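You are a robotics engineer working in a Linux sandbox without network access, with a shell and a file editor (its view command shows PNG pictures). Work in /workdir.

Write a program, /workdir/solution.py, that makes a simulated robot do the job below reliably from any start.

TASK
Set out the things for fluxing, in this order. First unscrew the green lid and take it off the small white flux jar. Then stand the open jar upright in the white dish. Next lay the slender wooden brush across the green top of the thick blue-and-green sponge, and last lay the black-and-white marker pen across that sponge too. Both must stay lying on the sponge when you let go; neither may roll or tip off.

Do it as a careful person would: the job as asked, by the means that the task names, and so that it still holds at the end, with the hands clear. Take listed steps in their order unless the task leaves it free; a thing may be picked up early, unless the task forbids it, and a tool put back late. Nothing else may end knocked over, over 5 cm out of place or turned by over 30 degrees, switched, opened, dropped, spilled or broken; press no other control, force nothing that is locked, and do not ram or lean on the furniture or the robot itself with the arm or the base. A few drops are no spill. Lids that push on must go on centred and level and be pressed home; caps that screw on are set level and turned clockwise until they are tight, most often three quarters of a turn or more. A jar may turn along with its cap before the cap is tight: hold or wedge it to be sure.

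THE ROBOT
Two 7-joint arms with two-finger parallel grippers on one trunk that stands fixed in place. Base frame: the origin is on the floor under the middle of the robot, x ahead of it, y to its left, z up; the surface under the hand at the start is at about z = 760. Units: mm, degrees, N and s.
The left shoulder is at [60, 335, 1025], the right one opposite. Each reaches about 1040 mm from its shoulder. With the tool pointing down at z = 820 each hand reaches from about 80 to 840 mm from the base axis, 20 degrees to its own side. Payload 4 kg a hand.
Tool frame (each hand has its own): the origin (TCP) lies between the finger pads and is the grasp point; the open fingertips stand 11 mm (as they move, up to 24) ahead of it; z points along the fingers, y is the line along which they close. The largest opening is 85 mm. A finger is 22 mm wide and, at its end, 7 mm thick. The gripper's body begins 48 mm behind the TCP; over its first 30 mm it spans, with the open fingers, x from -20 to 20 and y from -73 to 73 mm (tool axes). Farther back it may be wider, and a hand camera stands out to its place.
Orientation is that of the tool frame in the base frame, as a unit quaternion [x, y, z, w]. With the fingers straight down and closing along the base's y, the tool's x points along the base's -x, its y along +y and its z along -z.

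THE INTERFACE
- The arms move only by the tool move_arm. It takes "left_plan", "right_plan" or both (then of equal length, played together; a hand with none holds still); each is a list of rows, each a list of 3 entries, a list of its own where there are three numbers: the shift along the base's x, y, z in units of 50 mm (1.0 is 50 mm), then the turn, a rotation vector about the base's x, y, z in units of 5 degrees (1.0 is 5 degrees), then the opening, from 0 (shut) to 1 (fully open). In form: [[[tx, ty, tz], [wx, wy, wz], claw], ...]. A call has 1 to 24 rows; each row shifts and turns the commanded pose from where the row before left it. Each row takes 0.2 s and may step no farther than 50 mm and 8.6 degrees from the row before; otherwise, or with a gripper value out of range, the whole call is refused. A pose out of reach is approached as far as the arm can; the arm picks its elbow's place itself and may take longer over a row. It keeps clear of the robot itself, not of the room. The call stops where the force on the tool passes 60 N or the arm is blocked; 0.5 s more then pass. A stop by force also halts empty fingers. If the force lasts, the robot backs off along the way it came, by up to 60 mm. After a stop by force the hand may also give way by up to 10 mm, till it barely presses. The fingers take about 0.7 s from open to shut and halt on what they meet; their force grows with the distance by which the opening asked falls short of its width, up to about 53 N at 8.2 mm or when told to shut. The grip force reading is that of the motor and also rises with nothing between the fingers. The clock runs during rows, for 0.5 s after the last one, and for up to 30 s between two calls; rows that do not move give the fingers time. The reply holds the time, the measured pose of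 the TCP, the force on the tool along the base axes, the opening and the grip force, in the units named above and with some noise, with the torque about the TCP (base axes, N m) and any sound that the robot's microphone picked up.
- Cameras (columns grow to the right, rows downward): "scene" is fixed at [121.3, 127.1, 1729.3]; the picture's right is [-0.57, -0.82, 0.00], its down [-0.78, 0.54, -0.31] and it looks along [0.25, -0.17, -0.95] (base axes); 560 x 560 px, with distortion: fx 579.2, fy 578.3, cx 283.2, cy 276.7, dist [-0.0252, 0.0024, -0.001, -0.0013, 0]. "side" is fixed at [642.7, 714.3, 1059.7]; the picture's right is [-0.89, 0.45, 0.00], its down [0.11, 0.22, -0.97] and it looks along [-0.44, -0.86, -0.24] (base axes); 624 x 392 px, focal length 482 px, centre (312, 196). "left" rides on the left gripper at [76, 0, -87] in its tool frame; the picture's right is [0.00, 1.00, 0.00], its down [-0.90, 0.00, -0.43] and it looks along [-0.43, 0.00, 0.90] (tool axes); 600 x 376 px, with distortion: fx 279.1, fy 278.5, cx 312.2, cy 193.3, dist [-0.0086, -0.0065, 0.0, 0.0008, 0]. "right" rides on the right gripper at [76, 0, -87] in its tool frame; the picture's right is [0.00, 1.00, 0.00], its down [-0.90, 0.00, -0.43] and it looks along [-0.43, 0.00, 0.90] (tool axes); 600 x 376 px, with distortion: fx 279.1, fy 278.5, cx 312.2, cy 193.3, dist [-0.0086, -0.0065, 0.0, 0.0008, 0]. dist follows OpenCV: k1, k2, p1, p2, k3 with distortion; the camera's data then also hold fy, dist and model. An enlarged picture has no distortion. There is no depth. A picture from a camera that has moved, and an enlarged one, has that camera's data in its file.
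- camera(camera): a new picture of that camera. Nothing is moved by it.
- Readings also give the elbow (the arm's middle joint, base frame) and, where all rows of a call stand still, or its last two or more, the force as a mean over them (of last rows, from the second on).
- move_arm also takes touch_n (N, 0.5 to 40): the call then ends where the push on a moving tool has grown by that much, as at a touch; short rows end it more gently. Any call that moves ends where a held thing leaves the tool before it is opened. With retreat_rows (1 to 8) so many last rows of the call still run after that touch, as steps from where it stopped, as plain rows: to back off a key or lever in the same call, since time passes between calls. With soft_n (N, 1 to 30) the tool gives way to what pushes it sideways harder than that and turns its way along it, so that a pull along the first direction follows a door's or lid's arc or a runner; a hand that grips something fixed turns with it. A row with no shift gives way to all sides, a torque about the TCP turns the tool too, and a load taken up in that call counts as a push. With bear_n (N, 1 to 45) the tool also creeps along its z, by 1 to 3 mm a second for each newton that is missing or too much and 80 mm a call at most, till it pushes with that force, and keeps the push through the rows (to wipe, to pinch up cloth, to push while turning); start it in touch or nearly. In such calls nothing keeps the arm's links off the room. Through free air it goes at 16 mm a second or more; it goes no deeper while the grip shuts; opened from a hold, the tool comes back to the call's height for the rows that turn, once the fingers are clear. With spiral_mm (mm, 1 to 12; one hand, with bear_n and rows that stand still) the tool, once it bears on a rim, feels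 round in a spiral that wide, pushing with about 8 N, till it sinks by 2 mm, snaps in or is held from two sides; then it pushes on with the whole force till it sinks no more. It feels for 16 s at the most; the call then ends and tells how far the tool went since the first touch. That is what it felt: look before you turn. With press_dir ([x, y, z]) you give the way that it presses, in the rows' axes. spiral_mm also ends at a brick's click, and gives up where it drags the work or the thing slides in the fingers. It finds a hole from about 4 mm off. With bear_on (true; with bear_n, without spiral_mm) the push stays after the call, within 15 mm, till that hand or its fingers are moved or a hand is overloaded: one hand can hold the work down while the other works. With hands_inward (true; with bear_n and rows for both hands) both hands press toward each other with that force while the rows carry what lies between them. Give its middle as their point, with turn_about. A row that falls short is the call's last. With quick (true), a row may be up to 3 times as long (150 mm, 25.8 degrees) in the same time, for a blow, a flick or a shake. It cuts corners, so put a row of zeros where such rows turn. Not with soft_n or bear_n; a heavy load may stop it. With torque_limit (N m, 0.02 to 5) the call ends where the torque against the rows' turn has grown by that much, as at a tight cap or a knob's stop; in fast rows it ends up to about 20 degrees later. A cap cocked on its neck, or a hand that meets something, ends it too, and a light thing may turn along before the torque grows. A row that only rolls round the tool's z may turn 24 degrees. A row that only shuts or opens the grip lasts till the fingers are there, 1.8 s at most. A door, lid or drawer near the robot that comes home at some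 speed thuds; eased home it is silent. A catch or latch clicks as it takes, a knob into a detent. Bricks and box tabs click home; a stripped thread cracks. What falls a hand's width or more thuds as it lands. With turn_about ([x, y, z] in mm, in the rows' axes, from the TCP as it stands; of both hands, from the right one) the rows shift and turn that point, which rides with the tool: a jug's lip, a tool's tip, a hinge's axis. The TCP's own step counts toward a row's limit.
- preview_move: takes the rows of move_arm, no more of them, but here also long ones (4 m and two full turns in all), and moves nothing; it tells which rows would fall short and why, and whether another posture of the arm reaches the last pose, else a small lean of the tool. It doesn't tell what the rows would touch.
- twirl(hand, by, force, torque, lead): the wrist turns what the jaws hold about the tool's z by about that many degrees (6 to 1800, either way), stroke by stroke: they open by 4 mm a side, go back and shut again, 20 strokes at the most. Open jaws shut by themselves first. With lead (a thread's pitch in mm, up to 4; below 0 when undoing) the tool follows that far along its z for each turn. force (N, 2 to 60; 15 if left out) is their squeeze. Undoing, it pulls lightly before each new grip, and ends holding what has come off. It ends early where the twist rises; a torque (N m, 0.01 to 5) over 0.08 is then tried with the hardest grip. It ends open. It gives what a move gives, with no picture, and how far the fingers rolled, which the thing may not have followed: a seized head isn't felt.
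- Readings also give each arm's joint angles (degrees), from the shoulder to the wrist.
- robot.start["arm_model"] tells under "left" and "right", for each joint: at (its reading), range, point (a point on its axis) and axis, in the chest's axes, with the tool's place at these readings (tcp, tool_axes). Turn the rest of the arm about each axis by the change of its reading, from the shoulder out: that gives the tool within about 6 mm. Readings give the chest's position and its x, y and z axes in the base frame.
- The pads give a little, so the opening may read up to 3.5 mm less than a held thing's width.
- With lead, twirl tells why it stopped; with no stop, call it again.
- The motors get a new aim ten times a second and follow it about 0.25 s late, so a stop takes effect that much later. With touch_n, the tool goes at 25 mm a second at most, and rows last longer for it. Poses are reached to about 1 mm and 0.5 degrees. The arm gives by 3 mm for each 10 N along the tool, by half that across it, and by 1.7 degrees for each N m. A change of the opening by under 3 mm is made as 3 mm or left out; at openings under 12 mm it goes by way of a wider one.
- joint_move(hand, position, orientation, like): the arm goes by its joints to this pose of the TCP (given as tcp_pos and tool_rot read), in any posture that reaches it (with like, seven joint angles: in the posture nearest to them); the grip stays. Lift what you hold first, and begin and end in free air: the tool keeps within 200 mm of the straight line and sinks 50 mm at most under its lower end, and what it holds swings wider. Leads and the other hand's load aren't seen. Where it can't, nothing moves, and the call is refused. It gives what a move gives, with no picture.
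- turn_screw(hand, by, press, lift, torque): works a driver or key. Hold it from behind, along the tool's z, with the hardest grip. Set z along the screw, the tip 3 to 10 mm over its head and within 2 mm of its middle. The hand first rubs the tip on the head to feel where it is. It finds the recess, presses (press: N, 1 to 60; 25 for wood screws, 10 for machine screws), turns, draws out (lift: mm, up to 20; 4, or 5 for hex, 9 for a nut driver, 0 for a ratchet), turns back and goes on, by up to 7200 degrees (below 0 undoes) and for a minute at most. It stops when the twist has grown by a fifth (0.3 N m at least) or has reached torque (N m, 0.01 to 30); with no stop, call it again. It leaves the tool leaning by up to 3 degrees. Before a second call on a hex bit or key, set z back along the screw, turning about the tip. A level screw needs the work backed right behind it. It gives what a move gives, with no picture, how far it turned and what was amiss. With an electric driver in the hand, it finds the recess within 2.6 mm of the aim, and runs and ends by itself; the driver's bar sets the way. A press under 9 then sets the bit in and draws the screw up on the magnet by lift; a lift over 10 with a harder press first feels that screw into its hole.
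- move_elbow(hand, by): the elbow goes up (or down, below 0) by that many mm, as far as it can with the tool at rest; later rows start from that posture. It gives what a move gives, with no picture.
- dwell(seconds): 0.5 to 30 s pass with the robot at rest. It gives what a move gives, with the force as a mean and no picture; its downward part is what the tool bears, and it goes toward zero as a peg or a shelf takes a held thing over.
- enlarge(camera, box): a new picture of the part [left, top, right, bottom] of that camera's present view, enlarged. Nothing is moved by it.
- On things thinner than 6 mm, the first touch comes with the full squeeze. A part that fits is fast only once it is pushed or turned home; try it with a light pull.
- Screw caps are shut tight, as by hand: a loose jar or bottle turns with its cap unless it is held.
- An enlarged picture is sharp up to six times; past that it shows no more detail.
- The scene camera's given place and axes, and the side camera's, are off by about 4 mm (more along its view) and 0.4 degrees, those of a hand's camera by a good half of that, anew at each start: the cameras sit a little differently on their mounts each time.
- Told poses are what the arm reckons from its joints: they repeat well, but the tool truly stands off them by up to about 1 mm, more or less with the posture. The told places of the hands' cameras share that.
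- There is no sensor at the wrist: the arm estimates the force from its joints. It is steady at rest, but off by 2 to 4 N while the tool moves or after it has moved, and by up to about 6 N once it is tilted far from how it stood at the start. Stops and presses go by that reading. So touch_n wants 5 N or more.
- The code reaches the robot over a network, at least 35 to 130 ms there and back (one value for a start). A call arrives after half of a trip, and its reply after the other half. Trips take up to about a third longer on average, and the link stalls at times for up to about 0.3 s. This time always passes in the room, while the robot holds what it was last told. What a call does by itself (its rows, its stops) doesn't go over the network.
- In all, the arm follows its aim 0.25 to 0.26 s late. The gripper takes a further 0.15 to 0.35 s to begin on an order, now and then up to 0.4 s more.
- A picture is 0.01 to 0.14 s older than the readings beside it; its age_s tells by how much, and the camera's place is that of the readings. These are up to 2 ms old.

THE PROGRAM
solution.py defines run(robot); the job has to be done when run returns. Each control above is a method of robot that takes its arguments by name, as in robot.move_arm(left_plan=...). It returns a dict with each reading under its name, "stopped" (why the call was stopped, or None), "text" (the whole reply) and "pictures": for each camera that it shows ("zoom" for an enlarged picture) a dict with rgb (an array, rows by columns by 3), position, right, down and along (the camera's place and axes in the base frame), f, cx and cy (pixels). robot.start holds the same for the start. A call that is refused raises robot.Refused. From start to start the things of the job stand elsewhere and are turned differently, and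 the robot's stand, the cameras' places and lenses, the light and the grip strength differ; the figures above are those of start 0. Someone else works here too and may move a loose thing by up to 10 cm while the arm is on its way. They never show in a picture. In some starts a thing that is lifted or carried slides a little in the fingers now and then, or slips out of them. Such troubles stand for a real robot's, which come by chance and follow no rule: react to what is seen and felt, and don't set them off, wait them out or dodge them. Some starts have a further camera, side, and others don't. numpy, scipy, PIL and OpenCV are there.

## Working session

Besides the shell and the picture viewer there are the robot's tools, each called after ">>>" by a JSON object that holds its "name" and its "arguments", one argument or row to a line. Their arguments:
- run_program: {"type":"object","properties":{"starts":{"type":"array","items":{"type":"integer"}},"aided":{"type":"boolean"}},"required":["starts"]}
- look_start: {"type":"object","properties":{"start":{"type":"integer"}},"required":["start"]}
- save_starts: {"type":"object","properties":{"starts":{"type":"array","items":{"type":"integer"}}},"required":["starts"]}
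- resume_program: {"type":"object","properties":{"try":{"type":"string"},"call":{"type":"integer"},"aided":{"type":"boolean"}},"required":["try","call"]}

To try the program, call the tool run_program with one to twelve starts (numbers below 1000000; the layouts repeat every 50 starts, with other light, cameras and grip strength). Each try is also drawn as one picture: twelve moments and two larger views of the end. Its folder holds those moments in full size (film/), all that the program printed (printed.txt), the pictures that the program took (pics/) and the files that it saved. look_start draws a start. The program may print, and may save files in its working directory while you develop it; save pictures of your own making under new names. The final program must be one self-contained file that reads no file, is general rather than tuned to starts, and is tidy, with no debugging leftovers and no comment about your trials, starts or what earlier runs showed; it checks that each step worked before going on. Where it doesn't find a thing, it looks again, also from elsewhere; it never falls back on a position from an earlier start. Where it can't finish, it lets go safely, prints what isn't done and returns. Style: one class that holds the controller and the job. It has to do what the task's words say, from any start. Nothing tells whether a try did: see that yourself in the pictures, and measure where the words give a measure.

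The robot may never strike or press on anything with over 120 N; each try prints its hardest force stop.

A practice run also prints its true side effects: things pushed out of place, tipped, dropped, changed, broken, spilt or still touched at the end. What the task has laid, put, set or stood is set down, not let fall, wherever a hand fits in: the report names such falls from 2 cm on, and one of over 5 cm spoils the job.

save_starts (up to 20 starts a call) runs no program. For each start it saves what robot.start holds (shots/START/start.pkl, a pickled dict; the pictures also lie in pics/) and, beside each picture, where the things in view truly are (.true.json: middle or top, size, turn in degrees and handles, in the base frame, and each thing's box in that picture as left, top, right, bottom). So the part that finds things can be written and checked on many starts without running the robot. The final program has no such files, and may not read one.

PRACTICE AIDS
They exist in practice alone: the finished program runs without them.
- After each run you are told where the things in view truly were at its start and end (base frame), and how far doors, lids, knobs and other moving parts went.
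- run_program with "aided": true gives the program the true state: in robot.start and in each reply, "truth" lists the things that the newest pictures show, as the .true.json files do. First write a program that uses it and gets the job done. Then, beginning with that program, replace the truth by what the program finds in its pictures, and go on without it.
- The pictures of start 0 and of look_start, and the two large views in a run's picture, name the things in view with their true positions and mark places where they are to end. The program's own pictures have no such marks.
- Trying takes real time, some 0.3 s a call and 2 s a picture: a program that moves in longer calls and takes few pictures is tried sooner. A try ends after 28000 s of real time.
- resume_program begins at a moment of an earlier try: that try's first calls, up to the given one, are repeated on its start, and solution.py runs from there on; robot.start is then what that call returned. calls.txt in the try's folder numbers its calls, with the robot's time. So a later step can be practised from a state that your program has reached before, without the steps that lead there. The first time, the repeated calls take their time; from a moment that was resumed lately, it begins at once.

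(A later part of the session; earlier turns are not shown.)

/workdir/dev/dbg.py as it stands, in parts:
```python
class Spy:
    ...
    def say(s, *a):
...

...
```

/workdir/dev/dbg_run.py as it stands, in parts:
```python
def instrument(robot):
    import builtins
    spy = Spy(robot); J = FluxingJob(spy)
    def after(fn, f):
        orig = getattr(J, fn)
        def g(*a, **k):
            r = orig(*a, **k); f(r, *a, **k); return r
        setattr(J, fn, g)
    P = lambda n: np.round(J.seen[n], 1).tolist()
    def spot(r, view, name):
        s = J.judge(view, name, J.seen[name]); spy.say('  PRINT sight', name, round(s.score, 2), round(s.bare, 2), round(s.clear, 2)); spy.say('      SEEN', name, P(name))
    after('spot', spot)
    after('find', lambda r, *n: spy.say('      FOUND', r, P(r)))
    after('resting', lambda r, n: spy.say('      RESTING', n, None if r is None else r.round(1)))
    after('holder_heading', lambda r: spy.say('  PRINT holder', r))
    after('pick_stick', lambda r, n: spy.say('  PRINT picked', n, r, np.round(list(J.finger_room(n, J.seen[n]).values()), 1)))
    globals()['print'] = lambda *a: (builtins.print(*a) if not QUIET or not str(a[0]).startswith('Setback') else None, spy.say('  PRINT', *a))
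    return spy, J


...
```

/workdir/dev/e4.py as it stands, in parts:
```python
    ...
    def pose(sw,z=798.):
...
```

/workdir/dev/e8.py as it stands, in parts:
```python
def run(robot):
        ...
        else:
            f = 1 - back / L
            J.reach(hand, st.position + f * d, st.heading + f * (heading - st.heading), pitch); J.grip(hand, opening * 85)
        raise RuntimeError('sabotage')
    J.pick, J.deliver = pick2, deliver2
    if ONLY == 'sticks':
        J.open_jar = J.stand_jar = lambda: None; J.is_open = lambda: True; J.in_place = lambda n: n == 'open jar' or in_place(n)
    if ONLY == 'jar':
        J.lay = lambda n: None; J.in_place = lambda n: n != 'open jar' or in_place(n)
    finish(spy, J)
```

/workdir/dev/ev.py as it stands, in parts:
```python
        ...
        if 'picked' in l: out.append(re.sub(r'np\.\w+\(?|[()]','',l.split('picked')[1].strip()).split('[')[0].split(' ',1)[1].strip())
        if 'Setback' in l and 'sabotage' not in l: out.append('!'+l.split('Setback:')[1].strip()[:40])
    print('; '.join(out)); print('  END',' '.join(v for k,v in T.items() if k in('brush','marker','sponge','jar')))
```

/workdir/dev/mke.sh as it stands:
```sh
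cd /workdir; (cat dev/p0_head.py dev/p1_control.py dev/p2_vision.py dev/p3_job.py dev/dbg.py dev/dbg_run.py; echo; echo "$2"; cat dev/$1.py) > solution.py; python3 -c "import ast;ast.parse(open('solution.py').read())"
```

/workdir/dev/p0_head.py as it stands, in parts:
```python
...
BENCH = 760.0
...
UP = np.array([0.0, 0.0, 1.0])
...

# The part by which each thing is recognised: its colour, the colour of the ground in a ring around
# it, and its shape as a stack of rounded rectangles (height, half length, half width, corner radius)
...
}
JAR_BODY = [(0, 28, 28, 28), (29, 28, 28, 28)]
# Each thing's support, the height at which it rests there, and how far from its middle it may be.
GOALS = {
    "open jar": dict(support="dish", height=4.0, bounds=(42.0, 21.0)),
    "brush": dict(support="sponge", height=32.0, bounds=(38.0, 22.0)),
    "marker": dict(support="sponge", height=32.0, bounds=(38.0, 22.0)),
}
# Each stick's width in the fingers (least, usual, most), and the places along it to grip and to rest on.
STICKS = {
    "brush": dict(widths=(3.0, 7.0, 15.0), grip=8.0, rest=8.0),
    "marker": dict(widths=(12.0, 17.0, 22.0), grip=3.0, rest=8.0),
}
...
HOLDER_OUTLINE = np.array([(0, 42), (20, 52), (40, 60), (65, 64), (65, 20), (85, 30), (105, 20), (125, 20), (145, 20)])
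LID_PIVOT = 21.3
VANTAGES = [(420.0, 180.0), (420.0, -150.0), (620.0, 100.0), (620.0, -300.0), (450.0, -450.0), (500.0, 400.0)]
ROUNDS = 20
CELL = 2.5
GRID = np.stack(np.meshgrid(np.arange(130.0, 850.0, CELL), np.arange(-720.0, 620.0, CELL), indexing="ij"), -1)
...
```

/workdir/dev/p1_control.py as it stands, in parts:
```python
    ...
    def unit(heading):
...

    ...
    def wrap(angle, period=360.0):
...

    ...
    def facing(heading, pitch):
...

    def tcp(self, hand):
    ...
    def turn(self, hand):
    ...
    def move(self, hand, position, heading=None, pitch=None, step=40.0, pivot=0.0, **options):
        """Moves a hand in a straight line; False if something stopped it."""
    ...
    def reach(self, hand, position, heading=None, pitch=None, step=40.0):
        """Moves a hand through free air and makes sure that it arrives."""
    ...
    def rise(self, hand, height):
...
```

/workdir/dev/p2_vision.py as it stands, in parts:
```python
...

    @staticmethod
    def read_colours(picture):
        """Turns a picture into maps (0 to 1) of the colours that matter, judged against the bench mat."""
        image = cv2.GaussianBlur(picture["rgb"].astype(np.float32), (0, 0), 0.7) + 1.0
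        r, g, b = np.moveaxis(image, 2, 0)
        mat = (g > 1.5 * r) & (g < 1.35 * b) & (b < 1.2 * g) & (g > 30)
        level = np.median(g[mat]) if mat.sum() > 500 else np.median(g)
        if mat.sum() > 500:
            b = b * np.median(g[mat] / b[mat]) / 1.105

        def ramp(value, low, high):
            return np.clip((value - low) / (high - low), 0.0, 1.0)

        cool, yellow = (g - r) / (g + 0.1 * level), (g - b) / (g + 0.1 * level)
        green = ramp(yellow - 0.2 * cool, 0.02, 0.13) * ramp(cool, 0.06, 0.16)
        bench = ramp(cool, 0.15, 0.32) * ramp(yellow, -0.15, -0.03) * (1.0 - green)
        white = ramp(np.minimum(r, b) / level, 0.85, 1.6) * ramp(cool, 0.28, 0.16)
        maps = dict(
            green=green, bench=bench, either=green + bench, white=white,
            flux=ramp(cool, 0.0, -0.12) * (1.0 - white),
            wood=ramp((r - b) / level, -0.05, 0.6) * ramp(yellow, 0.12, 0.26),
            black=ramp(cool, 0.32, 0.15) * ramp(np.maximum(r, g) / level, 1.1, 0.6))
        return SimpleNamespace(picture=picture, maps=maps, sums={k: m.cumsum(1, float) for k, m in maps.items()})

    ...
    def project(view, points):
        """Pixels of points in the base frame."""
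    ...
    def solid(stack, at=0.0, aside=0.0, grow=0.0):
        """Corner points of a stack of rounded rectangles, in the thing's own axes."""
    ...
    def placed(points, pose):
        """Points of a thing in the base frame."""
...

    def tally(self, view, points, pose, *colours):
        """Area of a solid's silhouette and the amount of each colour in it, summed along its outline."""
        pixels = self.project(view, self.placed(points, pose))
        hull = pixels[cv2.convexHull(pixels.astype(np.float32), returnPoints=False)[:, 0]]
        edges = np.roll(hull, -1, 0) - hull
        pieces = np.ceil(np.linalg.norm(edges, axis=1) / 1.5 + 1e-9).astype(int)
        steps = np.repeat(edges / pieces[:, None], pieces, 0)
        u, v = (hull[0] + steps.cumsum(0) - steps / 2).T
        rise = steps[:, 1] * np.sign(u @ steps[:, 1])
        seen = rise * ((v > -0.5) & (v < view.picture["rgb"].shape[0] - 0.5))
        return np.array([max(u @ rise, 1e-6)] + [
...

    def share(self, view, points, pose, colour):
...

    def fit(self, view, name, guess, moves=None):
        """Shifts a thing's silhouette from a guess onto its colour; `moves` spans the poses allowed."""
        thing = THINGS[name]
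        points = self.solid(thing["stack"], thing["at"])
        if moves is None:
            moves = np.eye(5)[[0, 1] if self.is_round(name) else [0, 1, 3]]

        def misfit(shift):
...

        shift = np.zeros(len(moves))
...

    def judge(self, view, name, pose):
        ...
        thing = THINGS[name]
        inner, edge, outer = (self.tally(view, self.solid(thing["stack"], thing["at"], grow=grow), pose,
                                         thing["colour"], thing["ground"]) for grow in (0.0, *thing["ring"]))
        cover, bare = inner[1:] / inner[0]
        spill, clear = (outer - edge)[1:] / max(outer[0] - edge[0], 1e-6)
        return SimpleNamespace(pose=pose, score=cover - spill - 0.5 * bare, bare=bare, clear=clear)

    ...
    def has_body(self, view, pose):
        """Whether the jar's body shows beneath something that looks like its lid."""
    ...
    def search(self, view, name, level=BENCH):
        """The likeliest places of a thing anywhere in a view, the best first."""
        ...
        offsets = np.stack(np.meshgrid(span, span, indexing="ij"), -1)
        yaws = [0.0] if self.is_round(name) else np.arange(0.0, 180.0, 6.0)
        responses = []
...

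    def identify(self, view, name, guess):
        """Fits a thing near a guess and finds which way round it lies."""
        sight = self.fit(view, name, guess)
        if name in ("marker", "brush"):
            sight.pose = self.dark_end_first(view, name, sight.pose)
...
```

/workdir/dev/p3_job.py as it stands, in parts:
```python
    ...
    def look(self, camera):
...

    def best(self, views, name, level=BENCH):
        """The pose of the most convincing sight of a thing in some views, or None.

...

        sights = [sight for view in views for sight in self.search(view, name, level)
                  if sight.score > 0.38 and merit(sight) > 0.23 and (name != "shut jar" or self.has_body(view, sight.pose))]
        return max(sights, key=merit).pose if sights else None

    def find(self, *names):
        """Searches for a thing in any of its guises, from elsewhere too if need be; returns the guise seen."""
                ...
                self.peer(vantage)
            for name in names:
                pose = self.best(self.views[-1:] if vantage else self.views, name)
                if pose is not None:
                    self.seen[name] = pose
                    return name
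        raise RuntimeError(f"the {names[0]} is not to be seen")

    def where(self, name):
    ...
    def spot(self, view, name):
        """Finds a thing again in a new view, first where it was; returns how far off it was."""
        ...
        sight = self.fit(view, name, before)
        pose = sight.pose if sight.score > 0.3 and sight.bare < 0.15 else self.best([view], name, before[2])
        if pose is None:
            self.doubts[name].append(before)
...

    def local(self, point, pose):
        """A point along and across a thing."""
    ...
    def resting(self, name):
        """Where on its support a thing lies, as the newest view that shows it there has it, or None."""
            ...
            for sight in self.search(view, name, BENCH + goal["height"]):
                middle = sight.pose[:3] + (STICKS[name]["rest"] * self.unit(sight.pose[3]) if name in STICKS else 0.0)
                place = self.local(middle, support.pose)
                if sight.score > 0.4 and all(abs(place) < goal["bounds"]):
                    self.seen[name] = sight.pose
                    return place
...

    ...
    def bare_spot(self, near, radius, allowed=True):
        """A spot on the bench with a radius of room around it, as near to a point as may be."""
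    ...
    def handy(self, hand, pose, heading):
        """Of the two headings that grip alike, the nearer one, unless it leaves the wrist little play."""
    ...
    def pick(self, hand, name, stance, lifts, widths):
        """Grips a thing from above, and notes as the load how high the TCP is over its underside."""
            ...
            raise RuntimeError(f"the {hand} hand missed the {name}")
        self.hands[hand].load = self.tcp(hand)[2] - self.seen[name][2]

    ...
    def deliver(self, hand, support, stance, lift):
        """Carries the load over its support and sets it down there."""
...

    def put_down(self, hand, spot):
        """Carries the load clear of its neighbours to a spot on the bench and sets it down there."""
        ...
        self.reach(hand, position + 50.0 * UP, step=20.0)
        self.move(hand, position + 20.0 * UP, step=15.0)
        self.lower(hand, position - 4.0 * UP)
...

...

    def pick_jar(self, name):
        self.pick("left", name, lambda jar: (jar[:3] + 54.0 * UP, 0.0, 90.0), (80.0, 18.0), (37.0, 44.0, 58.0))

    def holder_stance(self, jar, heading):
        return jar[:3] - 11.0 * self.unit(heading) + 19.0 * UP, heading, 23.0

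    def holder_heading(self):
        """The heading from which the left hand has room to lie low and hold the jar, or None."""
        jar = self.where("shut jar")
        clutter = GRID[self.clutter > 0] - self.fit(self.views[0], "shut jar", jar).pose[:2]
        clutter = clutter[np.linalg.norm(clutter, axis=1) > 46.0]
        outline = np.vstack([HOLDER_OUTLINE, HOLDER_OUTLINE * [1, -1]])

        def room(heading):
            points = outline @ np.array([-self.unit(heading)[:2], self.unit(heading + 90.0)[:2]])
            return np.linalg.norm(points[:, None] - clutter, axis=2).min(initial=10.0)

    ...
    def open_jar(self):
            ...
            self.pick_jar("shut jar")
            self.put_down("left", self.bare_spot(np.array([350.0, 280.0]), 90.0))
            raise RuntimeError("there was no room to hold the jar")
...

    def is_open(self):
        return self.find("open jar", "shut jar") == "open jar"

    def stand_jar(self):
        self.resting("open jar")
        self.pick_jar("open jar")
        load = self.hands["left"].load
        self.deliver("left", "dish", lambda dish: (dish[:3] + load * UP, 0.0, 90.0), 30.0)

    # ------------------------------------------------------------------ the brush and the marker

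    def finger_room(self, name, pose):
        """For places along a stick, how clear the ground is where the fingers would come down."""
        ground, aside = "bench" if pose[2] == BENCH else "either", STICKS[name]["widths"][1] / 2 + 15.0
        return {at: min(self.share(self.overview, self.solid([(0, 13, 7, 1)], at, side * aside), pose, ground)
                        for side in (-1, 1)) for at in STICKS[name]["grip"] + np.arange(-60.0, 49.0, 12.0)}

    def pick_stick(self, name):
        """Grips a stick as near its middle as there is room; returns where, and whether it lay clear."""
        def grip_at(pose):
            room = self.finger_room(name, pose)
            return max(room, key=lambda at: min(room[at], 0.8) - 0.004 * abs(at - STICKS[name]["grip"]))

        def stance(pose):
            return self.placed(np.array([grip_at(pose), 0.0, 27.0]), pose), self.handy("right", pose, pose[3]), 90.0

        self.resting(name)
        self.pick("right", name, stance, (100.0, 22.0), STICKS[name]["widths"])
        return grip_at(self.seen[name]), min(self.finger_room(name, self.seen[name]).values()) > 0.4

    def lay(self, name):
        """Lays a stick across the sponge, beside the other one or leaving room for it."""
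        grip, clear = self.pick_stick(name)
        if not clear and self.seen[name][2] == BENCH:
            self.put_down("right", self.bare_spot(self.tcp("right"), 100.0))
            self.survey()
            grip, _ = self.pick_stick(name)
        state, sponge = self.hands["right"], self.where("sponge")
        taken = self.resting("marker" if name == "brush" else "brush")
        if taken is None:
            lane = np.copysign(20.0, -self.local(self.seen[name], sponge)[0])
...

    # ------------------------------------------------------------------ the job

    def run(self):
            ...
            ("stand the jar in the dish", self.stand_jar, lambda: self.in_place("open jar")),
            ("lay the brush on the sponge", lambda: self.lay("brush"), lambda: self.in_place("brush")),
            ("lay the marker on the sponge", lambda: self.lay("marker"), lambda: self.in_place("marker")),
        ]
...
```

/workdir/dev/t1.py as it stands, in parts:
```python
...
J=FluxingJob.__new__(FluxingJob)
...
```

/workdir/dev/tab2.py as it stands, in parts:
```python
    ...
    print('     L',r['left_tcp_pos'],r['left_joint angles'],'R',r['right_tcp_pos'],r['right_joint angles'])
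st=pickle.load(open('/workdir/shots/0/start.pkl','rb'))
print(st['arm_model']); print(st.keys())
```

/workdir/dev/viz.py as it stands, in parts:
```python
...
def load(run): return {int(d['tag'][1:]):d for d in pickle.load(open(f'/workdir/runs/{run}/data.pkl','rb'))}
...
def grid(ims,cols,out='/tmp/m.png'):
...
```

```bash
cd /workdir/dev; python3 - <<'E'
import pickle
st=pickle.load(open('/workdir/shots/0/start.pkl','rb')); print([j['range'] for j in st['arm_model']['left']['joints']] if 'joints' in st['arm_model']['left'] else st['arm_model']['left'].keys())
s=open('p0_head.py').read()
a=s.index('# The part by which'); b=s.index('JAR_BODY')
s=s[:a]+'''# The part by which each thing is recognised: its colour, the colour of the ground in a ring around it,
# the least score to believe, and its shape. That is a stack of rounded rectangles (height, half length,
# half width, corner radius), centred `at` along the thing or turned into the pose `lean`.
THINGS = {
    "shut jar": dict(colour="green", ground="bench", ring=(3, 10), least=0.75, at=0.0,
                     stack=[(29, 23.5, 23.5, 23.5), (46, 23.5, 23.5, 23.5)]),
    "open jar": dict(colour="flux", ground="white", ring=(0.5, 2.7), least=0.38, at=0.0, stack=[(43, 18, 18, 18)]),
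    "tipped jar": dict(colour="pale", ground="bench", ring=(3, 10), least=0.7, at=0.0, lean=(-8.7, 0, 29.7, 180, 104),
                       stack=[(0, 25, 25, 25), (4, 28, 28, 28), (14, 28, 28, 28), (43, 21, 21, 21)]),
    "dish": dict(colour="white", ground="bench", ring=(3, 10), least=0.38, at=0.0,
                 stack=[(1, 71, 48.5, 7), (20, 75, 52.5, 8)]),
    "sponge": dict(colour="green", ground="bench", ring=(3, 10), least=0.38, at=0.0,
                   stack=[(23, 47, 31.3, 6), (32, 47, 31.3, 6)]),
    "brush": dict(colour="wood", ground="either", ring=(3, 10), least=0.38, at=0.0,
                  stack=[(1, 75, 3.2, 1), (12, 75, 3.2, 1)]),
    "marker": dict(colour="white", ground="either", ring=(3, 10), least=0.38, at=-20.5,
                   stack=[(3, 39, 5.8, 1), (9, 39, 8.3, 1), (15, 39, 5.8, 1)]),
}
'''+s[b:]
open('p0_head.py','w').write(s)
s=open('p2_vision.py').read()
s=s.replace('''            flux=ramp''','''            pale=ramp(np.maximum(r, g) / level, 0.45, 0.8) * ramp(cool, 0.32, 0.15) * (1.0 - green),
            flux=ramp''')
s=s.replace('''    def tally(''','''    def shape(self, name, grow=0.0):
        thing = THINGS[name]
        points = self.solid(thing["stack"], thing["at"], grow=grow)
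        return self.placed(points, np.array(thing["lean"])) if "lean" in thing else points

    def tally(''')
s=s.replace('''    def fit(self, view, name, guess, moves=None):
        """Shifts a thing's silhouette from a guess onto its colour; `moves` spans the poses allowed."""
        thing = THINGS[name]
        points = self.solid(thing["stack"], thing["at"])
        if moves is None:
            moves = np.eye(5)[[0, 1] if self.is_round(name) else [0, 1, 3]]
''','''    def fit(self, view, name, guess):
        """Shifts and turns a thing's silhouette from a guess onto its colour."""
        thing, points = THINGS[name], self.shape(name)
        moves = np.eye(5)[[0, 1] if name in ("shut jar", "open jar") else [0, 1, 3]]
''')
s=s.replace('''        inner, edge, outer = (self.tally(view, self.solid(thing["stack"], thing["at"], grow=grow), pose,
                                         thing["colour"], thing["ground"]) for grow in (0.0, *thing["ring"]))''','''        inner, edge, outer = (self.tally(view, self.shape(name, grow), pose, thing["colour"], thing["ground"])
                              for grow in (0.0, *thing["ring"]))''')
s=s.replace('''    @staticmethod
    def is_round(name):
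        _, length, width, _ = THINGS[name]["stack"][-1]
        return length == width

''','')
s=s.replace('yaws = [0.0] if self.is_round(name) else','yaws = [0.0] if length == width else')
s=s.replace('''        sight = self.fit(view, name, guess)
        if name in ("marker", "brush"):''','''        turns = np.arange(0.0, 360.0, 45.0) if name == "tipped jar" else [0.0]
        sight = max((self.fit(view, name, guess + [0, 0, 0, turn, 0]) for turn in turns), key=lambda fit: fit.match)
        if name in STICKS:''')
s=s.replace("score=cover - spill - 0.5 * bare, bare","score=cover - spill - 0.5 * bare, match=cover - bare, bare")
open('p2_vision.py','w').write(s)
E
cat > t9.py <<'E'
from viz import *
import time
ims=[]; t0=time.time(); nv=0
for s in (0,3,4,5,6,7):
    D=load(f'015_start{s}'); ks=sorted(D); c=np.array(D[ks[-1]]['truth']['flux jar']['centre']); used=[]; out=[]
    for k in ks[-40:]:
        d=D[k]; p=d['pic']['position']
        if np.abs(np.array(d['truth']['flux jar']['centre'])-c).max()>2 or any(np.linalg.norm(p-u)<5 for u in used): continue
        used.append(p); v=J.read_colours(d['pic']); nv+=1
        for f in J.search(v,'tipped jar'):
            e=np.linalg.norm(f.pose[:2]-c[:2])
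            if f.score>0.5: out.append(f"{d['cam'][0]}{k}:{'T' if e<30 else 'F'} {f.score:.2f}/{f.clear:.2f} e{e:.0f} y{J.wrap(f.pose[3]-180):.0f}")
            if e<30 and f.score>0.5 and len([u for u in used])<6:
                im=d['pic']['rgb'].copy(); im=cv2.resize(im,None,fx=3,fy=3); P=J.project(v,J.placed(J.shape('tipped jar'),f.pose)); cv2.polylines(im,[cv2.convexHull(((P+.5)*3).astype(np.int32))],True,(255,0,0),1)
                r=int(np.ptp(P,axis=0).max()*3*0.8); ims.append(cv2.resize(cv2.getRectSubPix(im,(2*r,2*r),tuple(map(float,P.mean(0)*3))),(150,150)))
    print(s,' | '.join(out))
print((time.time()-t0)/nv); grid(ims,9)
E
python3 t9.py
```

```text
dict_keys(['at', 'range', 'point', 'axis', 'slides', 'tcp', 'tool_axes'])
0 l207:T 0.93/0.73 e13 y1 | l207:F 0.52/0.32 e201 y87 | l207:F 0.50/0.31 e129 y-103 | s209:T 0.91/0.92 e17 y0 | s209:F 0.63/0.61 e698 y-103 | s209:F 0.59/0.47 e470 y110 | s209:F 0.57/0.46 e470 y109 | l210:T 0.91/0.66 e14 y5 | r211:F 0.64/0.18 e312 y-166 | r211:F 0.52/0.32 e417 y128 | l213:T 0.93/1.00 e12 y1 | l213:F 0.75/0.32 e299 y-92 | l213:F 0.73/0.29 e300 y-91 | r216:F 0.63/0.14 e496 y-53 | r216:F 0.62/0.29 e123 y93 | l219:T 0.94/0.75 e13 y2 | r222:F 0.53/0.38 e320 y-12
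3 l239:F 0.69/0.31 e143 y7 | r242:F 0.63/0.69 e705 y152 | r242:F 0.57/0.50 e532 y-12 | r242:F 0.57/0.50 e532 y-12 | r245:F 0.50/-0.11 e805 y65 | l248:T 0.89/0.95 e10 y-2 | s250:T 0.78/0.93 e13 y-3 | s250:F 0.60/0.56 e726 y-122 | l251:T 0.86/0.95 e11 y-2 | l251:F 0.75/0.36 e319 y80 | l254:T 0.76/0.69 e6 y137 | r257:F 0.64/0.40 e113 y-67 | r257:F 0.64/0.40 e113 y-68 | r257:F 0.53/0.10 e626 y-158
4 l216:T 0.93/1.00 e11 y0 | l222:F 0.57/0.32 e330 y31 | l222:F 0.56/0.36 e124 y-88 | l222:F 0.54/0.28 e415 y-95 | r225:F 0.70/0.24 e571 y-107 | r225:F 0.64/0.32 e403 y-81 | r225:F 0.58/0.24 e342 y-50 | l231:T 0.72/0.60 e10 y3 | l231:F 0.56/0.45 e187 y-88 | s233:T 0.89/0.90 e11 y-1 | l234:T 0.88/0.94 e11 y4 | l234:F 0.53/0.40 e236 y-88 | r235:F 0.53/0.34 e308 y78 | l280:T 0.94/1.00 e11 y-0 | l280:F 0.64/0.20 e321 y-105
5 l240:T 0.95/1.00 e12 y-1 | l240:F 0.54/0.32 e154 y88 | l240:F 0.50/0.31 e134 y-103 | s242:T 0.90/0.92 e27 y3 | s242:F 0.65/0.40 e757 y-85 | s242:F 0.55/0.51 e537 y118 | l243:T 0.89/0.93 e12 y3 | r244:F 0.82/-0.41 e960 y48 | r244:F 0.61/0.18 e360 y-168 | l246:T 0.95/1.00 e12 y-1 | l246:F 0.71/0.29 e360 y-95 | l246:F 0.67/0.26 e341 y93 | r249:F 0.72/0.37 e455 y-95 | r249:F 0.60/0.36 e427 y-79
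6 l223:F 0.72/0.34 e211 y93 | l223:F 0.63/0.18 e299 y-62 | l223:F 0.55/0.29 e152 y-73 | r226:F 0.75/0.25 e677 y-100 | r226:F 0.53/0.27 e667 y-49 | r226:F 0.50/0.01 e871 y167 | r229:F 0.56/-0.07 e889 y-104 | s234:F 0.73/0.64 e707 y-94 | r236:F 0.61/0.00 e845 y-91
7 s271:T 0.87/0.96 e10 y1 | s271:F 0.76/0.28 e486 y171 | s271:F 0.51/0.16 e499 y48 | l272:T 0.82/0.91 e13 y3 | l272:F 0.77/0.00 e298 y-176 | r273:F 0.70/0.37 e318 y-4 | l275:T 0.92/0.99 e13 y-0 | l281:T 0.69/0.44 e8 y-134 | l281:F 0.59/0.35 e139 y95 | l281:F 0.53/0.43 e256 y-19 | l281:F 0.52/0.27 e438 y91 | r284:F 0.77/0.23 e621 y-99 | l289:F 0.61/0.17 e329 y-46 | l291:F 0.59/0.22 e304 y67 | l313:F 0.61/0.30 e578 y-89 | l313:F 0.60/0.17 e399 y-42 | l313:F 0.60/0.27 e578 y-92 | l339:F 0.64/0.27 e575 y-93 | l339:F 0.61/0.17 e393 y-45 | l339:F 0.53/0.14 e565 y156 | l339:F 0.52/0.25 e135 y-95 | l366:F 0.61/0.16 e325 y-49 | l368:F 0.58/0.20 e301 y63
0.7222148656845093
```

View /tmp/m.png

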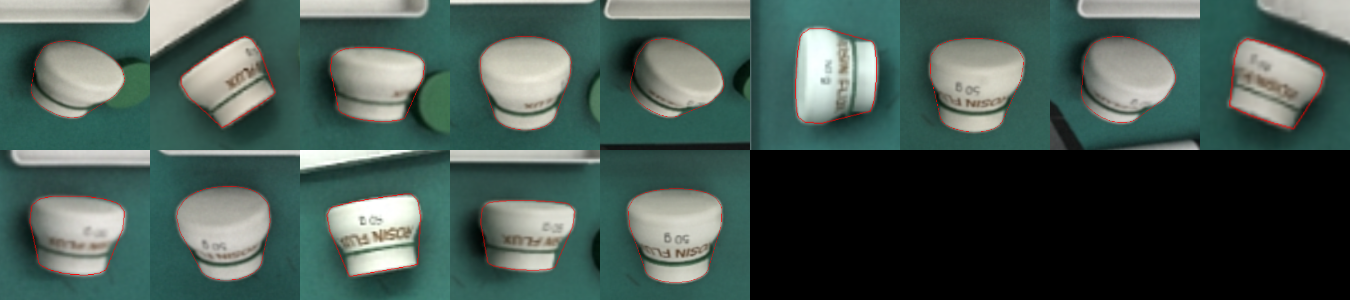

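```bash
cd /workdir/dev; python3 - <<'E'
import pickle
st=pickle.load(open('/workdir/shots/0/start.pkl','rb')); print(st['arm_model']['left']['range'])
s=open('p0_head.py').read()
s=s.replace("least=0.7,","least=0.75,").replace("LID_PIVOT = 21.3\n","LID_PIVOT = 21.3\nROOMY = np.array([380.0, 330.0])\nCARRY = 64.0\n")
open('p0_head.py','w').write(s)
s=open('p2_vision.py').read()
s=s.replace(" match=cover - bare,","").replace("key=lambda fit: fit.match","key=lambda fit: fit.score")
open('p2_vision.py','w').write(s)
s=open('p3_job.py').read()
def sub(a,b,new):
    global s
    i=s.index(a); j=s.index(b,i); s=s[:i]+new+s[j:]
sub('        sights = [sight for view in views','        return max(sights','''        least = THINGS[name]["least"]
        sights = [sight for view in views for sight in self.search(view, name, level)
                  if sight.score > least and merit(sight) > 0.6 * least
                  and (name != "shut jar" or self.has_body(view, sight.pose))]
''')
s=s.replace('''        raise RuntimeError(f"the {names[0]} is not to be seen")''','''        for name in names:
            self.doubts[name].clear()
        raise RuntimeError(f"the {names[0]} is not to be seen")''')
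s=s.replace('''        pose = sight.pose if sight.score > 0.3 and sight.bare < 0.15 else self.best([view], name, before[2])
''','''        there = sight.score > 0.8 * THINGS[name]["least"] and sight.bare < 0.15
        pose = sight.pose if there else self.best([view], name)
''')
s=s.replace("def best(self, views, name, level=BENCH)","def best(self, views, name)").replace("self.search(view, name, level)","self.search(view, name)")
sub('                middle = sight.pose[:3]','                    self.seen[name] = sight.pose','''                place = self.local(self.placed(np.array([goal["middle"], 0.0, 0.0]), sight.pose), support.pose)
                askew = abs(self.wrap(sight.pose[3] - support.pose[3] - 90.0, 180.0)) if name in STICKS else 0.0
                if sight.score > 0.4 and all(abs(place) < goal["bounds"]) and askew < 13.0:
''')
s=s.replace("self.hands[hand].load = self.tcp(hand)[2] - self.seen[name][2]","self.hands[hand].load = (self.seen[name][:3] - self.tcp(hand)) @ self.turn(hand).apply(UP)")
sub('    def put_down(','        self.move(hand, position + 20.0','''    def put_down(self, hand, spot, heading=None, pitch=None):
        """Carries the load over its neighbours to a spot on the bench and sets it down there."""
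        position = spot + self.hands[hand].load * UP
        self.rise(hand, position[2] + CARRY - 1.0)
        self.reach(hand, position + CARRY * UP, heading, pitch, step=25.0)
''')
sub('    def pick_jar(','    def holder_stance','''    def pick_jar(self, name):
        """Takes the jar by its neck; after a failed look, with the camera on its other side."""
        heading = -180.0 * (len(self.doubts[name]) % 2)
        self.pick("left", name, lambda jar: (jar[:3] + 54.0 * UP, heading, 90.0), (80.0, 18.0), (37.0, 44.0, 58.0))

    def right_jar(self):
        """Takes the jar that lies on its side, turns its mouth up and stands it on the bench."""
        def stance(jar):
            heading = self.wrap(jar[3] + 40.0) - 40.0
            return jar[:3] + 27.5 * UP - self.facing(heading, 113.0).apply(10.0 * UP), heading, 113.0

        self.pick("left", "tipped jar", stance, (85.0, 50.0), (48.0, 56.0, 59.0))
        self.hands["left"].load = 23.0
        self.put_down("left", self.bare_spot(ROOMY, 110.0), -85.0, 23.0)

''')
s=s.replace('self.bare_spot(np.array([350.0, 280.0]), 90.0)','self.bare_spot(ROOMY, 110.0)')
sub('    def is_open(','    # ------------------------------------------------------------------ the job','''    def is_open(self):
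        return self.find("open jar", "tipped jar", "shut jar") != "shut jar"

    def stand_jar(self):
        if "tipped jar" in self.seen:
            self.right_jar()
            raise RuntimeError("the jar had tipped over")
        self.resting("open jar")
        self.pick_jar("open jar")
        state = self.hands["left"]
        self.deliver("left", "dish", lambda dish: (dish[:3] + state.load * UP, state.heading, 90.0), 30.0)

    # ------------------------------------------------------------------ the brush and the marker

    def gauge(self, name):
        """Finds the height and slope of a stick, which may lean on something, by a look from either side."""
        axis = np.mean([layer[0] for layer in THINGS[name]["stack"]])
        heading, sights = self.handy("right", self.where(name), self.where(name)[3]), []
        for side in (-55.0, 55.0):
            self.reach("right", self.seen[name][:3] + side * self.unit(heading + 90.0) + 130.0 * UP, heading, 90.0)
            view = self.look("right")
            self.spot(view, name)
            line = self.placed(np.array([[-40.0, 0.0, axis], [40.0, 0.0, axis]]), self.seen[name])
            sights.append((view.picture["position"], line - view.picture["position"]))
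        (other_eye, other_rays), (eye, rays) = sights
        normal = np.cross(*other_rays)
        tail, head = eye + rays * (normal @ (other_eye - eye) / (rays @ normal))[:, None]
        middle, (x, y, z) = (tail + head) / 2 - axis * UP, head - tail
        tilt = np.degrees(np.arctan2(z, np.hypot(x, y)))
        if not -15.0 < middle[2] - BENCH < 60.0 or abs(tilt) > 45.0:
            raise RuntimeError(f"the {name} does not stay in place")
        if middle[2] - BENCH > 7.0:
            self.seen[name] = np.array([*(middle - 2.0 * UP), np.degrees(np.arctan2(y, x)), tilt])

    def grip_place(self, name, pose):
        """The place along a stick, near its middle, where both fingers find room beside it."""
        stick = STICKS[name]

        def merit(at):
            ground = "either" if self.placed(np.array([at, 0.0, 0.0]), pose)[2] > BENCH + 27.0 else "bench"
            pads = [self.solid([(0, 13, 7, 1)], at, side * (stick["widths"][1] / 2 + 15.0)) for side in (-1, 1)]
            room = min(self.share(self.overview, pad, pose, ground) for pad in pads)
            return min(room, 0.85) - 0.004 * abs(at - stick["grip"])

        return max(stick["grip"] + np.arange(-60.0, 49.0, 12.0), key=merit)

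    def pick_stick(self, name):
        """Lifts a stick and holds it level; returns how far ahead of its middle the fingers are."""
        def stance(pose):
            heading = self.handy("right", pose, pose[3])
            position = self.placed(np.array([self.grip_place(name, pose), 0.0, 27.0]), pose)
            return position, heading, 90.0 - pose[4] * np.cos(np.radians(heading - pose[3]))

        self.gauge(name)
        self.pick("right", name, stance, (100.0, 32.0), STICKS[name]["widths"])
        state, pose = self.hands["right"], self.seen[name]
        self.reach("right", np.array([*state.position[:2], BENCH + CARRY + state.load]), pitch=90.0, step=20.0)
        return (self.grip_place(name, pose) - GOALS[name]["middle"]) * np.cos(np.radians(state.heading - pose[3]))

    def lay(self, name, lane):
        """Lays a stick across the sponge, `lane` mm along from the sponge's middle."""
        sponge, ahead = self.where("sponge"), self.pick_stick(name)
        if abs(ahead) > 20.0:
            raise RuntimeError(f"the {name} has to be moved clear before it can be held by its middle")

        def stance(pose):
            heading = self.handy("right", pose, pose[3] + 90.0)
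            along = self.unit(sponge[3] + self.wrap(pose[3] - sponge[3], 180.0))
            height = GOALS[name]["height"] + self.hands["right"].load - 1.0
            return pose[:3] + lane * along + ahead * self.unit(heading) + height * UP, heading, 90.0

        self.deliver("right", "sponge", stance, CARRY - GOALS[name]["height"])

    def lay_brush(self):
        """Lays the brush on the bare sponge, on the half that the marker will not have to cross."""
        sponge, marker = self.where("sponge"), self.where("marker")
        body = self.placed(np.outer(np.linspace(-60.0, 60.0, 9), [1.0, 0.0, 0.0]), marker)
        if any(all(abs(self.local(point, sponge)) < [55.0, 40.0]) for point in body):
            self.pick_stick("marker")
            raise RuntimeError("the marker has to be moved out of the brush's way")
        self.lay("brush", np.copysign(20.0, -self.local(marker, sponge)[0]))

    def lay_marker(self):
        taken = self.resting("brush")[0]
        self.lay("marker", taken / 2 - np.copysign(26.0, taken))

''')
s=s.replace('lambda: self.lay("brush")','self.lay_brush').replace('lambda: self.lay("marker")','self.lay_marker')
open('p3_job.py','w').write(s)
s=open('p0_head.py').read()
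s=s.replace('height=4.0, bounds','height=4.0, middle=0.0, bounds').replace('height=32.0, bounds','height=32.0, middle=8.0, bounds').replace(', rest=8.0','')
s=s.replace("# Each thing's support, the height at which it rests there, and how far from its middle it may be.","# Each thing's support, the height of that, the thing's middle, and how far off centre that may lie.").replace("and the places along it to grip and to rest on","and the place along it to grip")
open('p0_head.py','w').write(s)
s=open('dbg_run.py').read()
i=s.index("    after('pick_stick'"); j=s.index("    globals()")
s=s[:i]+"""    after('pick_stick', lambda r, n: spy.say('  PRINT picked', n, round(r)))
    after('gauge', lambda r, n: spy.say('  PRINT gauge', n, P(n), spy.truth.get(n, [None])[0]))
"""+s[j:]
open('dbg_run.py','w').write(s)
s=open('e8.py').read()
s=s.replace("J.lay = lambda n: None","J.lay_brush = J.lay_marker = lambda: None")
open('e8.py','w').write(s)
s=open('ev.py').read()
s=s.replace("        if 'Setback'","        if 'PRINT gauge' in l: g=eval(l[l.index('['):l.index(']')+1]); ch=[v for k,v in T.items() if last.get(k)!=v and k in('brush','marker','sponge')]; last.update(T); out.append(f'\\n  {n} '+' '.join(ch)+f' G{l.split()[2][0]} z{g[2]-760:.0f} t{g[4]:.0f}'); last['p']=1\n        if 'Setback'")
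open('ev.py','w').write(s)
E
python3 t9.py | sed 's/| [lrs][0-9]*:F[^|]*//g' | cut -c1-260
sh mke.sh e8 'DROPS={"brush":(4,25,90),"marker":(4,25,90)}; ONLY="sticks"; MOVING=0.6; MAXR=26; SEED=0'
```

```text
[[-175.0, 175.0], [-126.0, 126.0], [-175.0, 175.0], [2.0, 145.0], [-175.0, 175.0], [-117.0, 117.0], [-175.0, 175.0]]
0 l207:T 0.93/0.73 e13 y1 | s209:T 0.91/0.92 e17 y0 | l210:T 0.91/0.66 e14 y5 | l213:T 0.93/1.00 e12 y1 | l219:T 0.94/0.75 e13 y2 
3 l239:F 0.69/0.31 e143 y7 | l248:T 0.89/0.95 e10 y-2 | s250:T 0.78/0.93 e13 y-3 | l251:T 0.86/0.95 e11 y-2 | l254:T 0.87/0.88 e11 y-2 
4 l216:T 0.93/1.00 e11 y0 | l231:T 0.72/0.60 e10 y3 | s233:T 0.89/0.90 e11 y-1 | l234:T 0.88/0.94 e11 y4 | l280:T 0.94/1.00 e11 y-0 
5 l240:T 0.95/1.00 e12 y-1 | s242:T 0.90/0.92 e27 y3 | l243:T 0.89/0.93 e12 y3 | l246:T 0.95/1.00 e12 y-1 
6 l223:F 0.72/0.34 e211 y93 | l238:T 0.51/0.01 e13 y93
7 s271:F 1.29/0.19 e483 y142 | s271:T 0.87/0.96 e10 y1 | l272:T 0.82/0.91 e13 y3 | l275:T 0.92/0.99 e13 y-0 | l281:T 0.69/0.44 e8 y-134 
0.7821497321128845
```

>>> {"name": "run_program", "arguments": {
  "starts": [3,5,6,7],
  "aided": true
}}

```text
start 3: the program ran to its end; ended at 380 s after 310 calls; force stops 0; side effects: none; picture: runs/017_start3/film.png
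truly, at the start (base frame, mm): flux jar middle [350.0, 150.0, 781.0], turned 90.0 degrees; white weighing dish top [470.0, 150.0, 762.0], turned 90.0 degrees; flux brush middle [459.0, -50.0, 766.0], turned 90.0 degrees; bench sponge middle [327.0, -240.0, 776.0]; marker pen middle [323.0, -96.0, 769.0], turned -81.0 degrees; inspection stamp middle [625.0, -220.0, 788.0], turned 100.0 degrees; weighing dish middle [470.0, 150.0, 770.0], turned 90.0 degrees; flux jar lid middle [350.0, 150.0, 800.0], turned 90.0 degrees; potentiometer shaft middle [684.0, 225.0, 778.0], turned to 150.0 degrees (shut 0.0, open 300.0); potentiometer shaft middle [672.0, 98.0, 780.0], turned to 150.0 degrees (shut 0.0, open 300.0); potentiometer shaft middle [698.0, 241.0, 778.0], turned to 150.0 degrees (shut 0.0, open 300.0); potentiometer shaft middle [683.0, 110.0, 780.0], turned to 150.0 degrees (shut 0.0, open 300.0); bagged potentiometer middle [688.0, 225.0, 766.0], turned 178.0 degrees; potentiometer shaft middle [667.0, 83.0, 780.0], turned to 150.0 degrees (shut 0.0, open 300.0); bagged potentiometer middle [690.0, 257.0, 769.0], turned 5.0 degrees; potentiometer shaft middle [698.0, 120.0, 780.0], turned to 150.0 degrees (shut 0.0, open 300.0)
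truly, at the end (base frame, mm): flux jar middle [350.0, 150.0, 781.0], turned 90.0 degrees; white weighing dish top [470.0, 150.0, 762.0], turned 90.0 degrees; flux brush middle [335.0, -262.0, 790.0], turned 11.0 degrees; bench sponge middle [331.0, -243.0, 776.0]; marker pen middle [336.0, -222.0, 800.0], turned -169.0 degrees; flux jar lid middle [350.0, 150.0, 800.0], turned 90.0 degrees; extractor fan middle [689.0, 620.0, 860.0], turned to -0.0 degrees (shut 0.0, open 360.0); clean filter cassette middle [675.0, -350.0, 766.0], turned 90.0 degrees; weighing dish middle [470.0, 150.0, 770.0], turned 90.0 degrees; inspection stamp middle [625.0, -220.0, 788.0], turned 100.0 degrees; fume extractor middle [700.0, 620.0, 847.0], turned 90.0 degrees; ink pad middle [710.0, -485.0, 765.0], turned -180.0 degrees; potentiometer shaft middle [707.0, 281.0, 778.0], turned to 150.0 degrees (shut 0.0, open 300.0); bagged potentiometer middle [722.0, 342.0, 768.0], turned 30.0 degrees; bagged potentiometer middle [690.0, 257.0, 769.0], turned 5.0 degrees; bagged potentiometer middle [711.0, 299.0, 768.0], turned -70.0 degrees
truly, parts that move: potentiometer shaft turns from 0 (shut) to 300 (open) degrees: 150 at the start, 150 to 150 on the way, 150 at the end; potentiometer shaft turns from 0 (shut) to 300 (open) degrees: 150 at the start, 150 to 150 on the way, 150 at the end; potentiometer shaft turns from 0 (shut) to 300 (open) degrees: 150 at the start, 150 to 150 on the way, 150 at the end; potentiometer shaft turns from 0 (shut) to 300 (open) degrees: 150 at the start, 150 to 150 on the way, 150 at the end; potentiometer shaft turns from 0 (shut) to 300 (open) degrees: 150 at the start, 150 to 150 on the way, 150 at the end; potentiometer shaft turns from 0 (shut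) to 300 (open) degrees: 150 at the start, 150 to 150 on the way, 150 at the end; extractor fan turns from 0 (shut) to 360 (open) degrees: -0 at the start, -0 to -0 on the way, -0 at the end; potentiometer shaft turns from 0 (shut) to 300 (open) degrees: 150 at the start, 150 to 150 on the way, 150 at the end
All done.

start 5: the program ran to its end; ended at 628 s after 582 calls; force stops 0; side effects: none; picture: runs/017_start5/film.png
truly, at the start (base frame, mm): flux jar middle [400.0, 200.0, 781.0], turned 90.0 degrees; white weighing dish top [520.0, 200.0, 762.0], turned 90.0 degrees; flux brush middle [509.0, 0.0, 766.0], turned 90.0 degrees; bench sponge middle [434.0, -344.0, 776.0]; marker pen middle [334.0, 161.0, 769.0], turned -81.0 degrees; flux jar lid middle [400.0, 200.0, 800.0], turned 90.0 degrees; weighing dish middle [520.0, 200.0, 770.0], turned 90.0 degrees; inspection stamp middle [675.0, -170.0, 788.0], turned 100.0 degrees; clean filter cassette middle [725.0, -300.0, 766.0], turned 90.0 degrees; potentiometer shaft middle [722.0, 148.0, 780.0], turned to 150.0 degrees (shut 0.0, open 300.0); potentiometer shaft middle [718.0, 133.0, 780.0], turned to 150.0 degrees (shut 0.0, open 300.0); potentiometer shaft middle [734.0, 275.0, 778.0], turned to 150.0 degrees (shut 0.0, open 300.0); potentiometer shaft middle [733.0, 160.0, 780.0], turned to 150.0 degrees (shut 0.0, open 300.0); wired potentiometer middle [726.0, 146.0, 769.0], turned 158.0 degrees; batch card middle [760.0, -190.0, 760.0], turned 93.0 degrees; wired potentiometer middle [721.0, 132.0, 769.0], turned 165.0 degrees
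truly, at the end (base frame, mm): flux jar middle [400.0, 200.0, 781.0], turned 90.0 degrees; white weighing dish top [520.0, 200.0, 762.0], turned 90.0 degrees; flux brush middle [471.0, -359.0, 790.0], turned 61.0 degrees; bench sponge middle [455.0, -345.0, 776.0]; marker pen middle [446.0, -331.0, 801.0], turned -118.0 degrees; flux jar lid middle [400.0, 200.0, 800.0], turned 90.0 degrees; weighing dish middle [520.0, 200.0, 770.0], turned 90.0 degrees
truly, parts that move: potentiometer shaft turns from 0 (shut) to 300 (open) degrees: 150 at the start, 150 to 150 on the way, 150 at the end; potentiometer shaft turns from 0 (shut) to 300 (open) degrees: 150 at the start, 150 to 150 on the way, 150 at the end; potentiometer shaft turns from 0 (shut) to 300 (open) degrees: 150 at the start, 150 to 150 on the way, 150 at the end; potentiometer shaft turns from 0 (shut) to 300 (open) degrees: 150 at the start, 150 to 150 on the way, 150 at the end; lead wire turns from 0 (shut) to 100 (open) degrees: -0.1 at the start, -0.1 to -0.1 on the way, -0.1 at the end; lead wire turns from 0 (shut) to 100 (open) degrees: -0.4 at the start, -0.4 to -0.4 on the way, -0.4 at the end; lead plug turns from 0 (shut) to 100 (open) degrees: -0 at the start, -0 to -0 on the way, -0 at the end; lead wire turns from 0 (shut) to 100 (open) degrees: -0 at the start, -0 to -0 on the way, -0 at the end
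All done.

start 6: the program ran to its end; ended at 793 s after 579 calls; force stops 0; side effects: none; picture: runs/017_start6/film.png
truly, at the start (base frame, mm): flux jar middle [450.0, 250.0, 781.0], turned 90.0 degrees; white weighing dish top [570.0, 250.0, 762.0], turned 90.0 degrees; flux brush middle [559.0, 50.0, 766.0], turned 90.0 degrees; bench sponge middle [396.0, -198.0, 776.0]; marker pen middle [421.0, -20.0, 769.0], turned -9.0 degrees; flux jar lid middle [450.0, 250.0, 800.0], turned 90.0 degrees; weighing dish middle [570.0, 250.0, 770.0], turned 90.0 degrees; inspection stamp middle [725.0, -120.0, 788.0], turned 100.0 degrees; potentiometer shaft middle [767.0, 183.0, 780.0], turned to 150.0 degrees (shut 0.0, open 300.0); potentiometer shaft middle [772.0, 198.0, 780.0], turned to 150.0 degrees (shut 0.0, open 300.0); potentiometer shaft middle [783.0, 210.0, 780.0], turned to 150.0 degrees (shut 0.0, open 300.0); wired potentiometer middle [771.0, 182.0, 769.0], turned 165.0 degrees; wired potentiometer middle [775.0, 197.0, 769.0], turned 158.0 degrees; clean filter cassette middle [775.0, -250.0, 766.0], turned 90.0 degrees; wired potentiometer middle [786.0, 208.0, 769.0], turned 151.0 degrees; potentiometer shaft middle [798.0, 220.0, 780.0], turned to 150.0 degrees (shut 0.0, open 300.0)
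truly, at the end (base frame, mm): flux jar middle [450.0, 250.0, 781.0], turned 90.0 degrees; white weighing dish top [570.0, 250.0, 762.0], turned 90.0 degrees; flux brush middle [-14.0, -191.0, 52.0], turned -29.0 degrees; bench sponge middle [396.0, -198.0, 776.0]; marker pen middle [421.0, -20.0, 769.0], turned -9.0 degrees; flux jar lid middle [450.0, 250.0, 800.0], turned 90.0 degrees; weighing dish middle [570.0, 250.0, 770.0], turned 90.0 degrees
truly, parts that move: potentiometer shaft turns from 0 (shut) to 300 (open) degrees: 150 at the start, 150 to 150 on the way, 150 at the end; potentiometer shaft turns from 0 (shut) to 300 (open) degrees: 150 at the start, 150 to 150 on the way, 150 at the end; potentiometer shaft turns from 0 (shut) to 300 (open) degrees: 150 at the start, 150 to 150 on the way, 150 at the end; potentiometer shaft turns from 0 (shut) to 300 (open) degrees: 150 at the start, 150 to 150 on the way, 150 at the end; lead wire turns from 0 (shut) to 100 (open) degrees: -0.1 at the start, -0.1 to -0.1 on the way, -0.1 at the end; lead wire turns from 0 (shut) to 100 (open) degrees: 0.1 at the start, 0.1 to 0.1 on the way, 0.1 at the end; lead wire turns from 0 (shut) to 100 (open) degrees: -0.4 at the start, -0.4 to -0.4 on the way, -0.4 at the end; potentiometer shaft turns from 0 (shut) to 300 (open) degrees: 150 at the start, 150 to 150 on the way, 150 at the end
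Not done or not confirmed: lay the brush on the sponge; lay the marker on the sponge

start 7: the program ran to its end; ended at 668 s after 499 calls; force stops 0; side effects: none; picture: runs/017_start7/film.png
truly, at the start (base frame, mm): flux jar middle [450.0, 200.0, 781.0], turned 90.0 degrees; white weighing dish top [570.0, 200.0, 762.0], turned 90.0 degrees; flux brush middle [559.0, 0.0, 766.0], turned 90.0 degrees; bench sponge middle [467.0, -143.0, 776.0]; marker pen middle [565.0, -219.0, 769.0], turned 74.0 degrees; flux jar lid middle [450.0, 200.0, 800.0], turned 90.0 degrees; inspection stamp middle [725.0, -170.0, 788.0], turned 100.0 degrees; weighing dish middle [570.0, 200.0, 770.0], turned 90.0 degrees; clean filter cassette middle [775.0, -300.0, 766.0], turned 90.0 degrees; batch card middle [810.0, -190.0, 760.0], turned 93.0 degrees; potentiometer shaft middle [772.0, 148.0, 780.0], turned to 150.0 degrees (shut 0.0, open 300.0); potentiometer shaft middle [784.0, 275.0, 778.0], turned to 150.0 degrees (shut 0.0, open 300.0); potentiometer shaft middle [767.0, 133.0, 780.0], turned to 150.0 degrees (shut 0.0, open 300.0); potentiometer shaft middle [783.0, 160.0, 780.0], turned to 150.0 degrees (shut 0.0, open 300.0); wired potentiometer middle [775.0, 147.0, 769.0], turned 158.0 degrees; bagged potentiometer middle [788.0, 275.0, 766.0], turned 178.0 degrees
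truly, at the end (base frame, mm): flux jar middle [450.0, 200.0, 781.0], turned 90.0 degrees; white weighing dish top [570.0, 200.0, 762.0], turned 90.0 degrees; flux brush middle [470.0, -140.0, 798.0], turned -15.0 degrees; bench sponge middle [476.0, -155.0, 776.0]; marker pen middle [565.0, -219.0, 769.0], turned 74.0 degrees; flux jar lid middle [450.0, 200.0, 800.0], turned 90.0 degrees; weighing dish middle [570.0, 200.0, 770.0], turned 90.0 degrees
truly, parts that move: potentiometer shaft turns from 0 (shut) to 300 (open) degrees: 150 at the start, 150 to 150 on the way, 150 at the end; potentiometer shaft turns from 0 (shut) to 300 (open) degrees: 150 at the start, 150 to 150 on the way, 150 at the end; potentiometer shaft turns from 0 (shut) to 300 (open) degrees: 150 at the start, 150 to 150 on the way, 150 at the end; potentiometer shaft turns from 0 (shut) to 300 (open) degrees: 150 at the start, 150 to 150 on the way, 150 at the end; potentiometer shaft turns from 0 (shut) to 300 (open) degrees: 150 at the start, 150 to 150 on the way, 150 at the end; lead wire turns from 0 (shut) to 100 (open) degrees: -0.1 at the start, -0.1 to -0.1 on the way, -0.1 at the end; lead wire turns from 0 (shut) to 100 (open) degrees: 0.1 at the start, 0.1 to 0.1 on the way, 0.1 at the end; lead wire turns from 0 (shut) to 100 (open) degrees: -0.1 at the start, -0.1 to -0.1 on the way, -0.1 at the end
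Not done or not confirmed: lay the marker on the sponge
```

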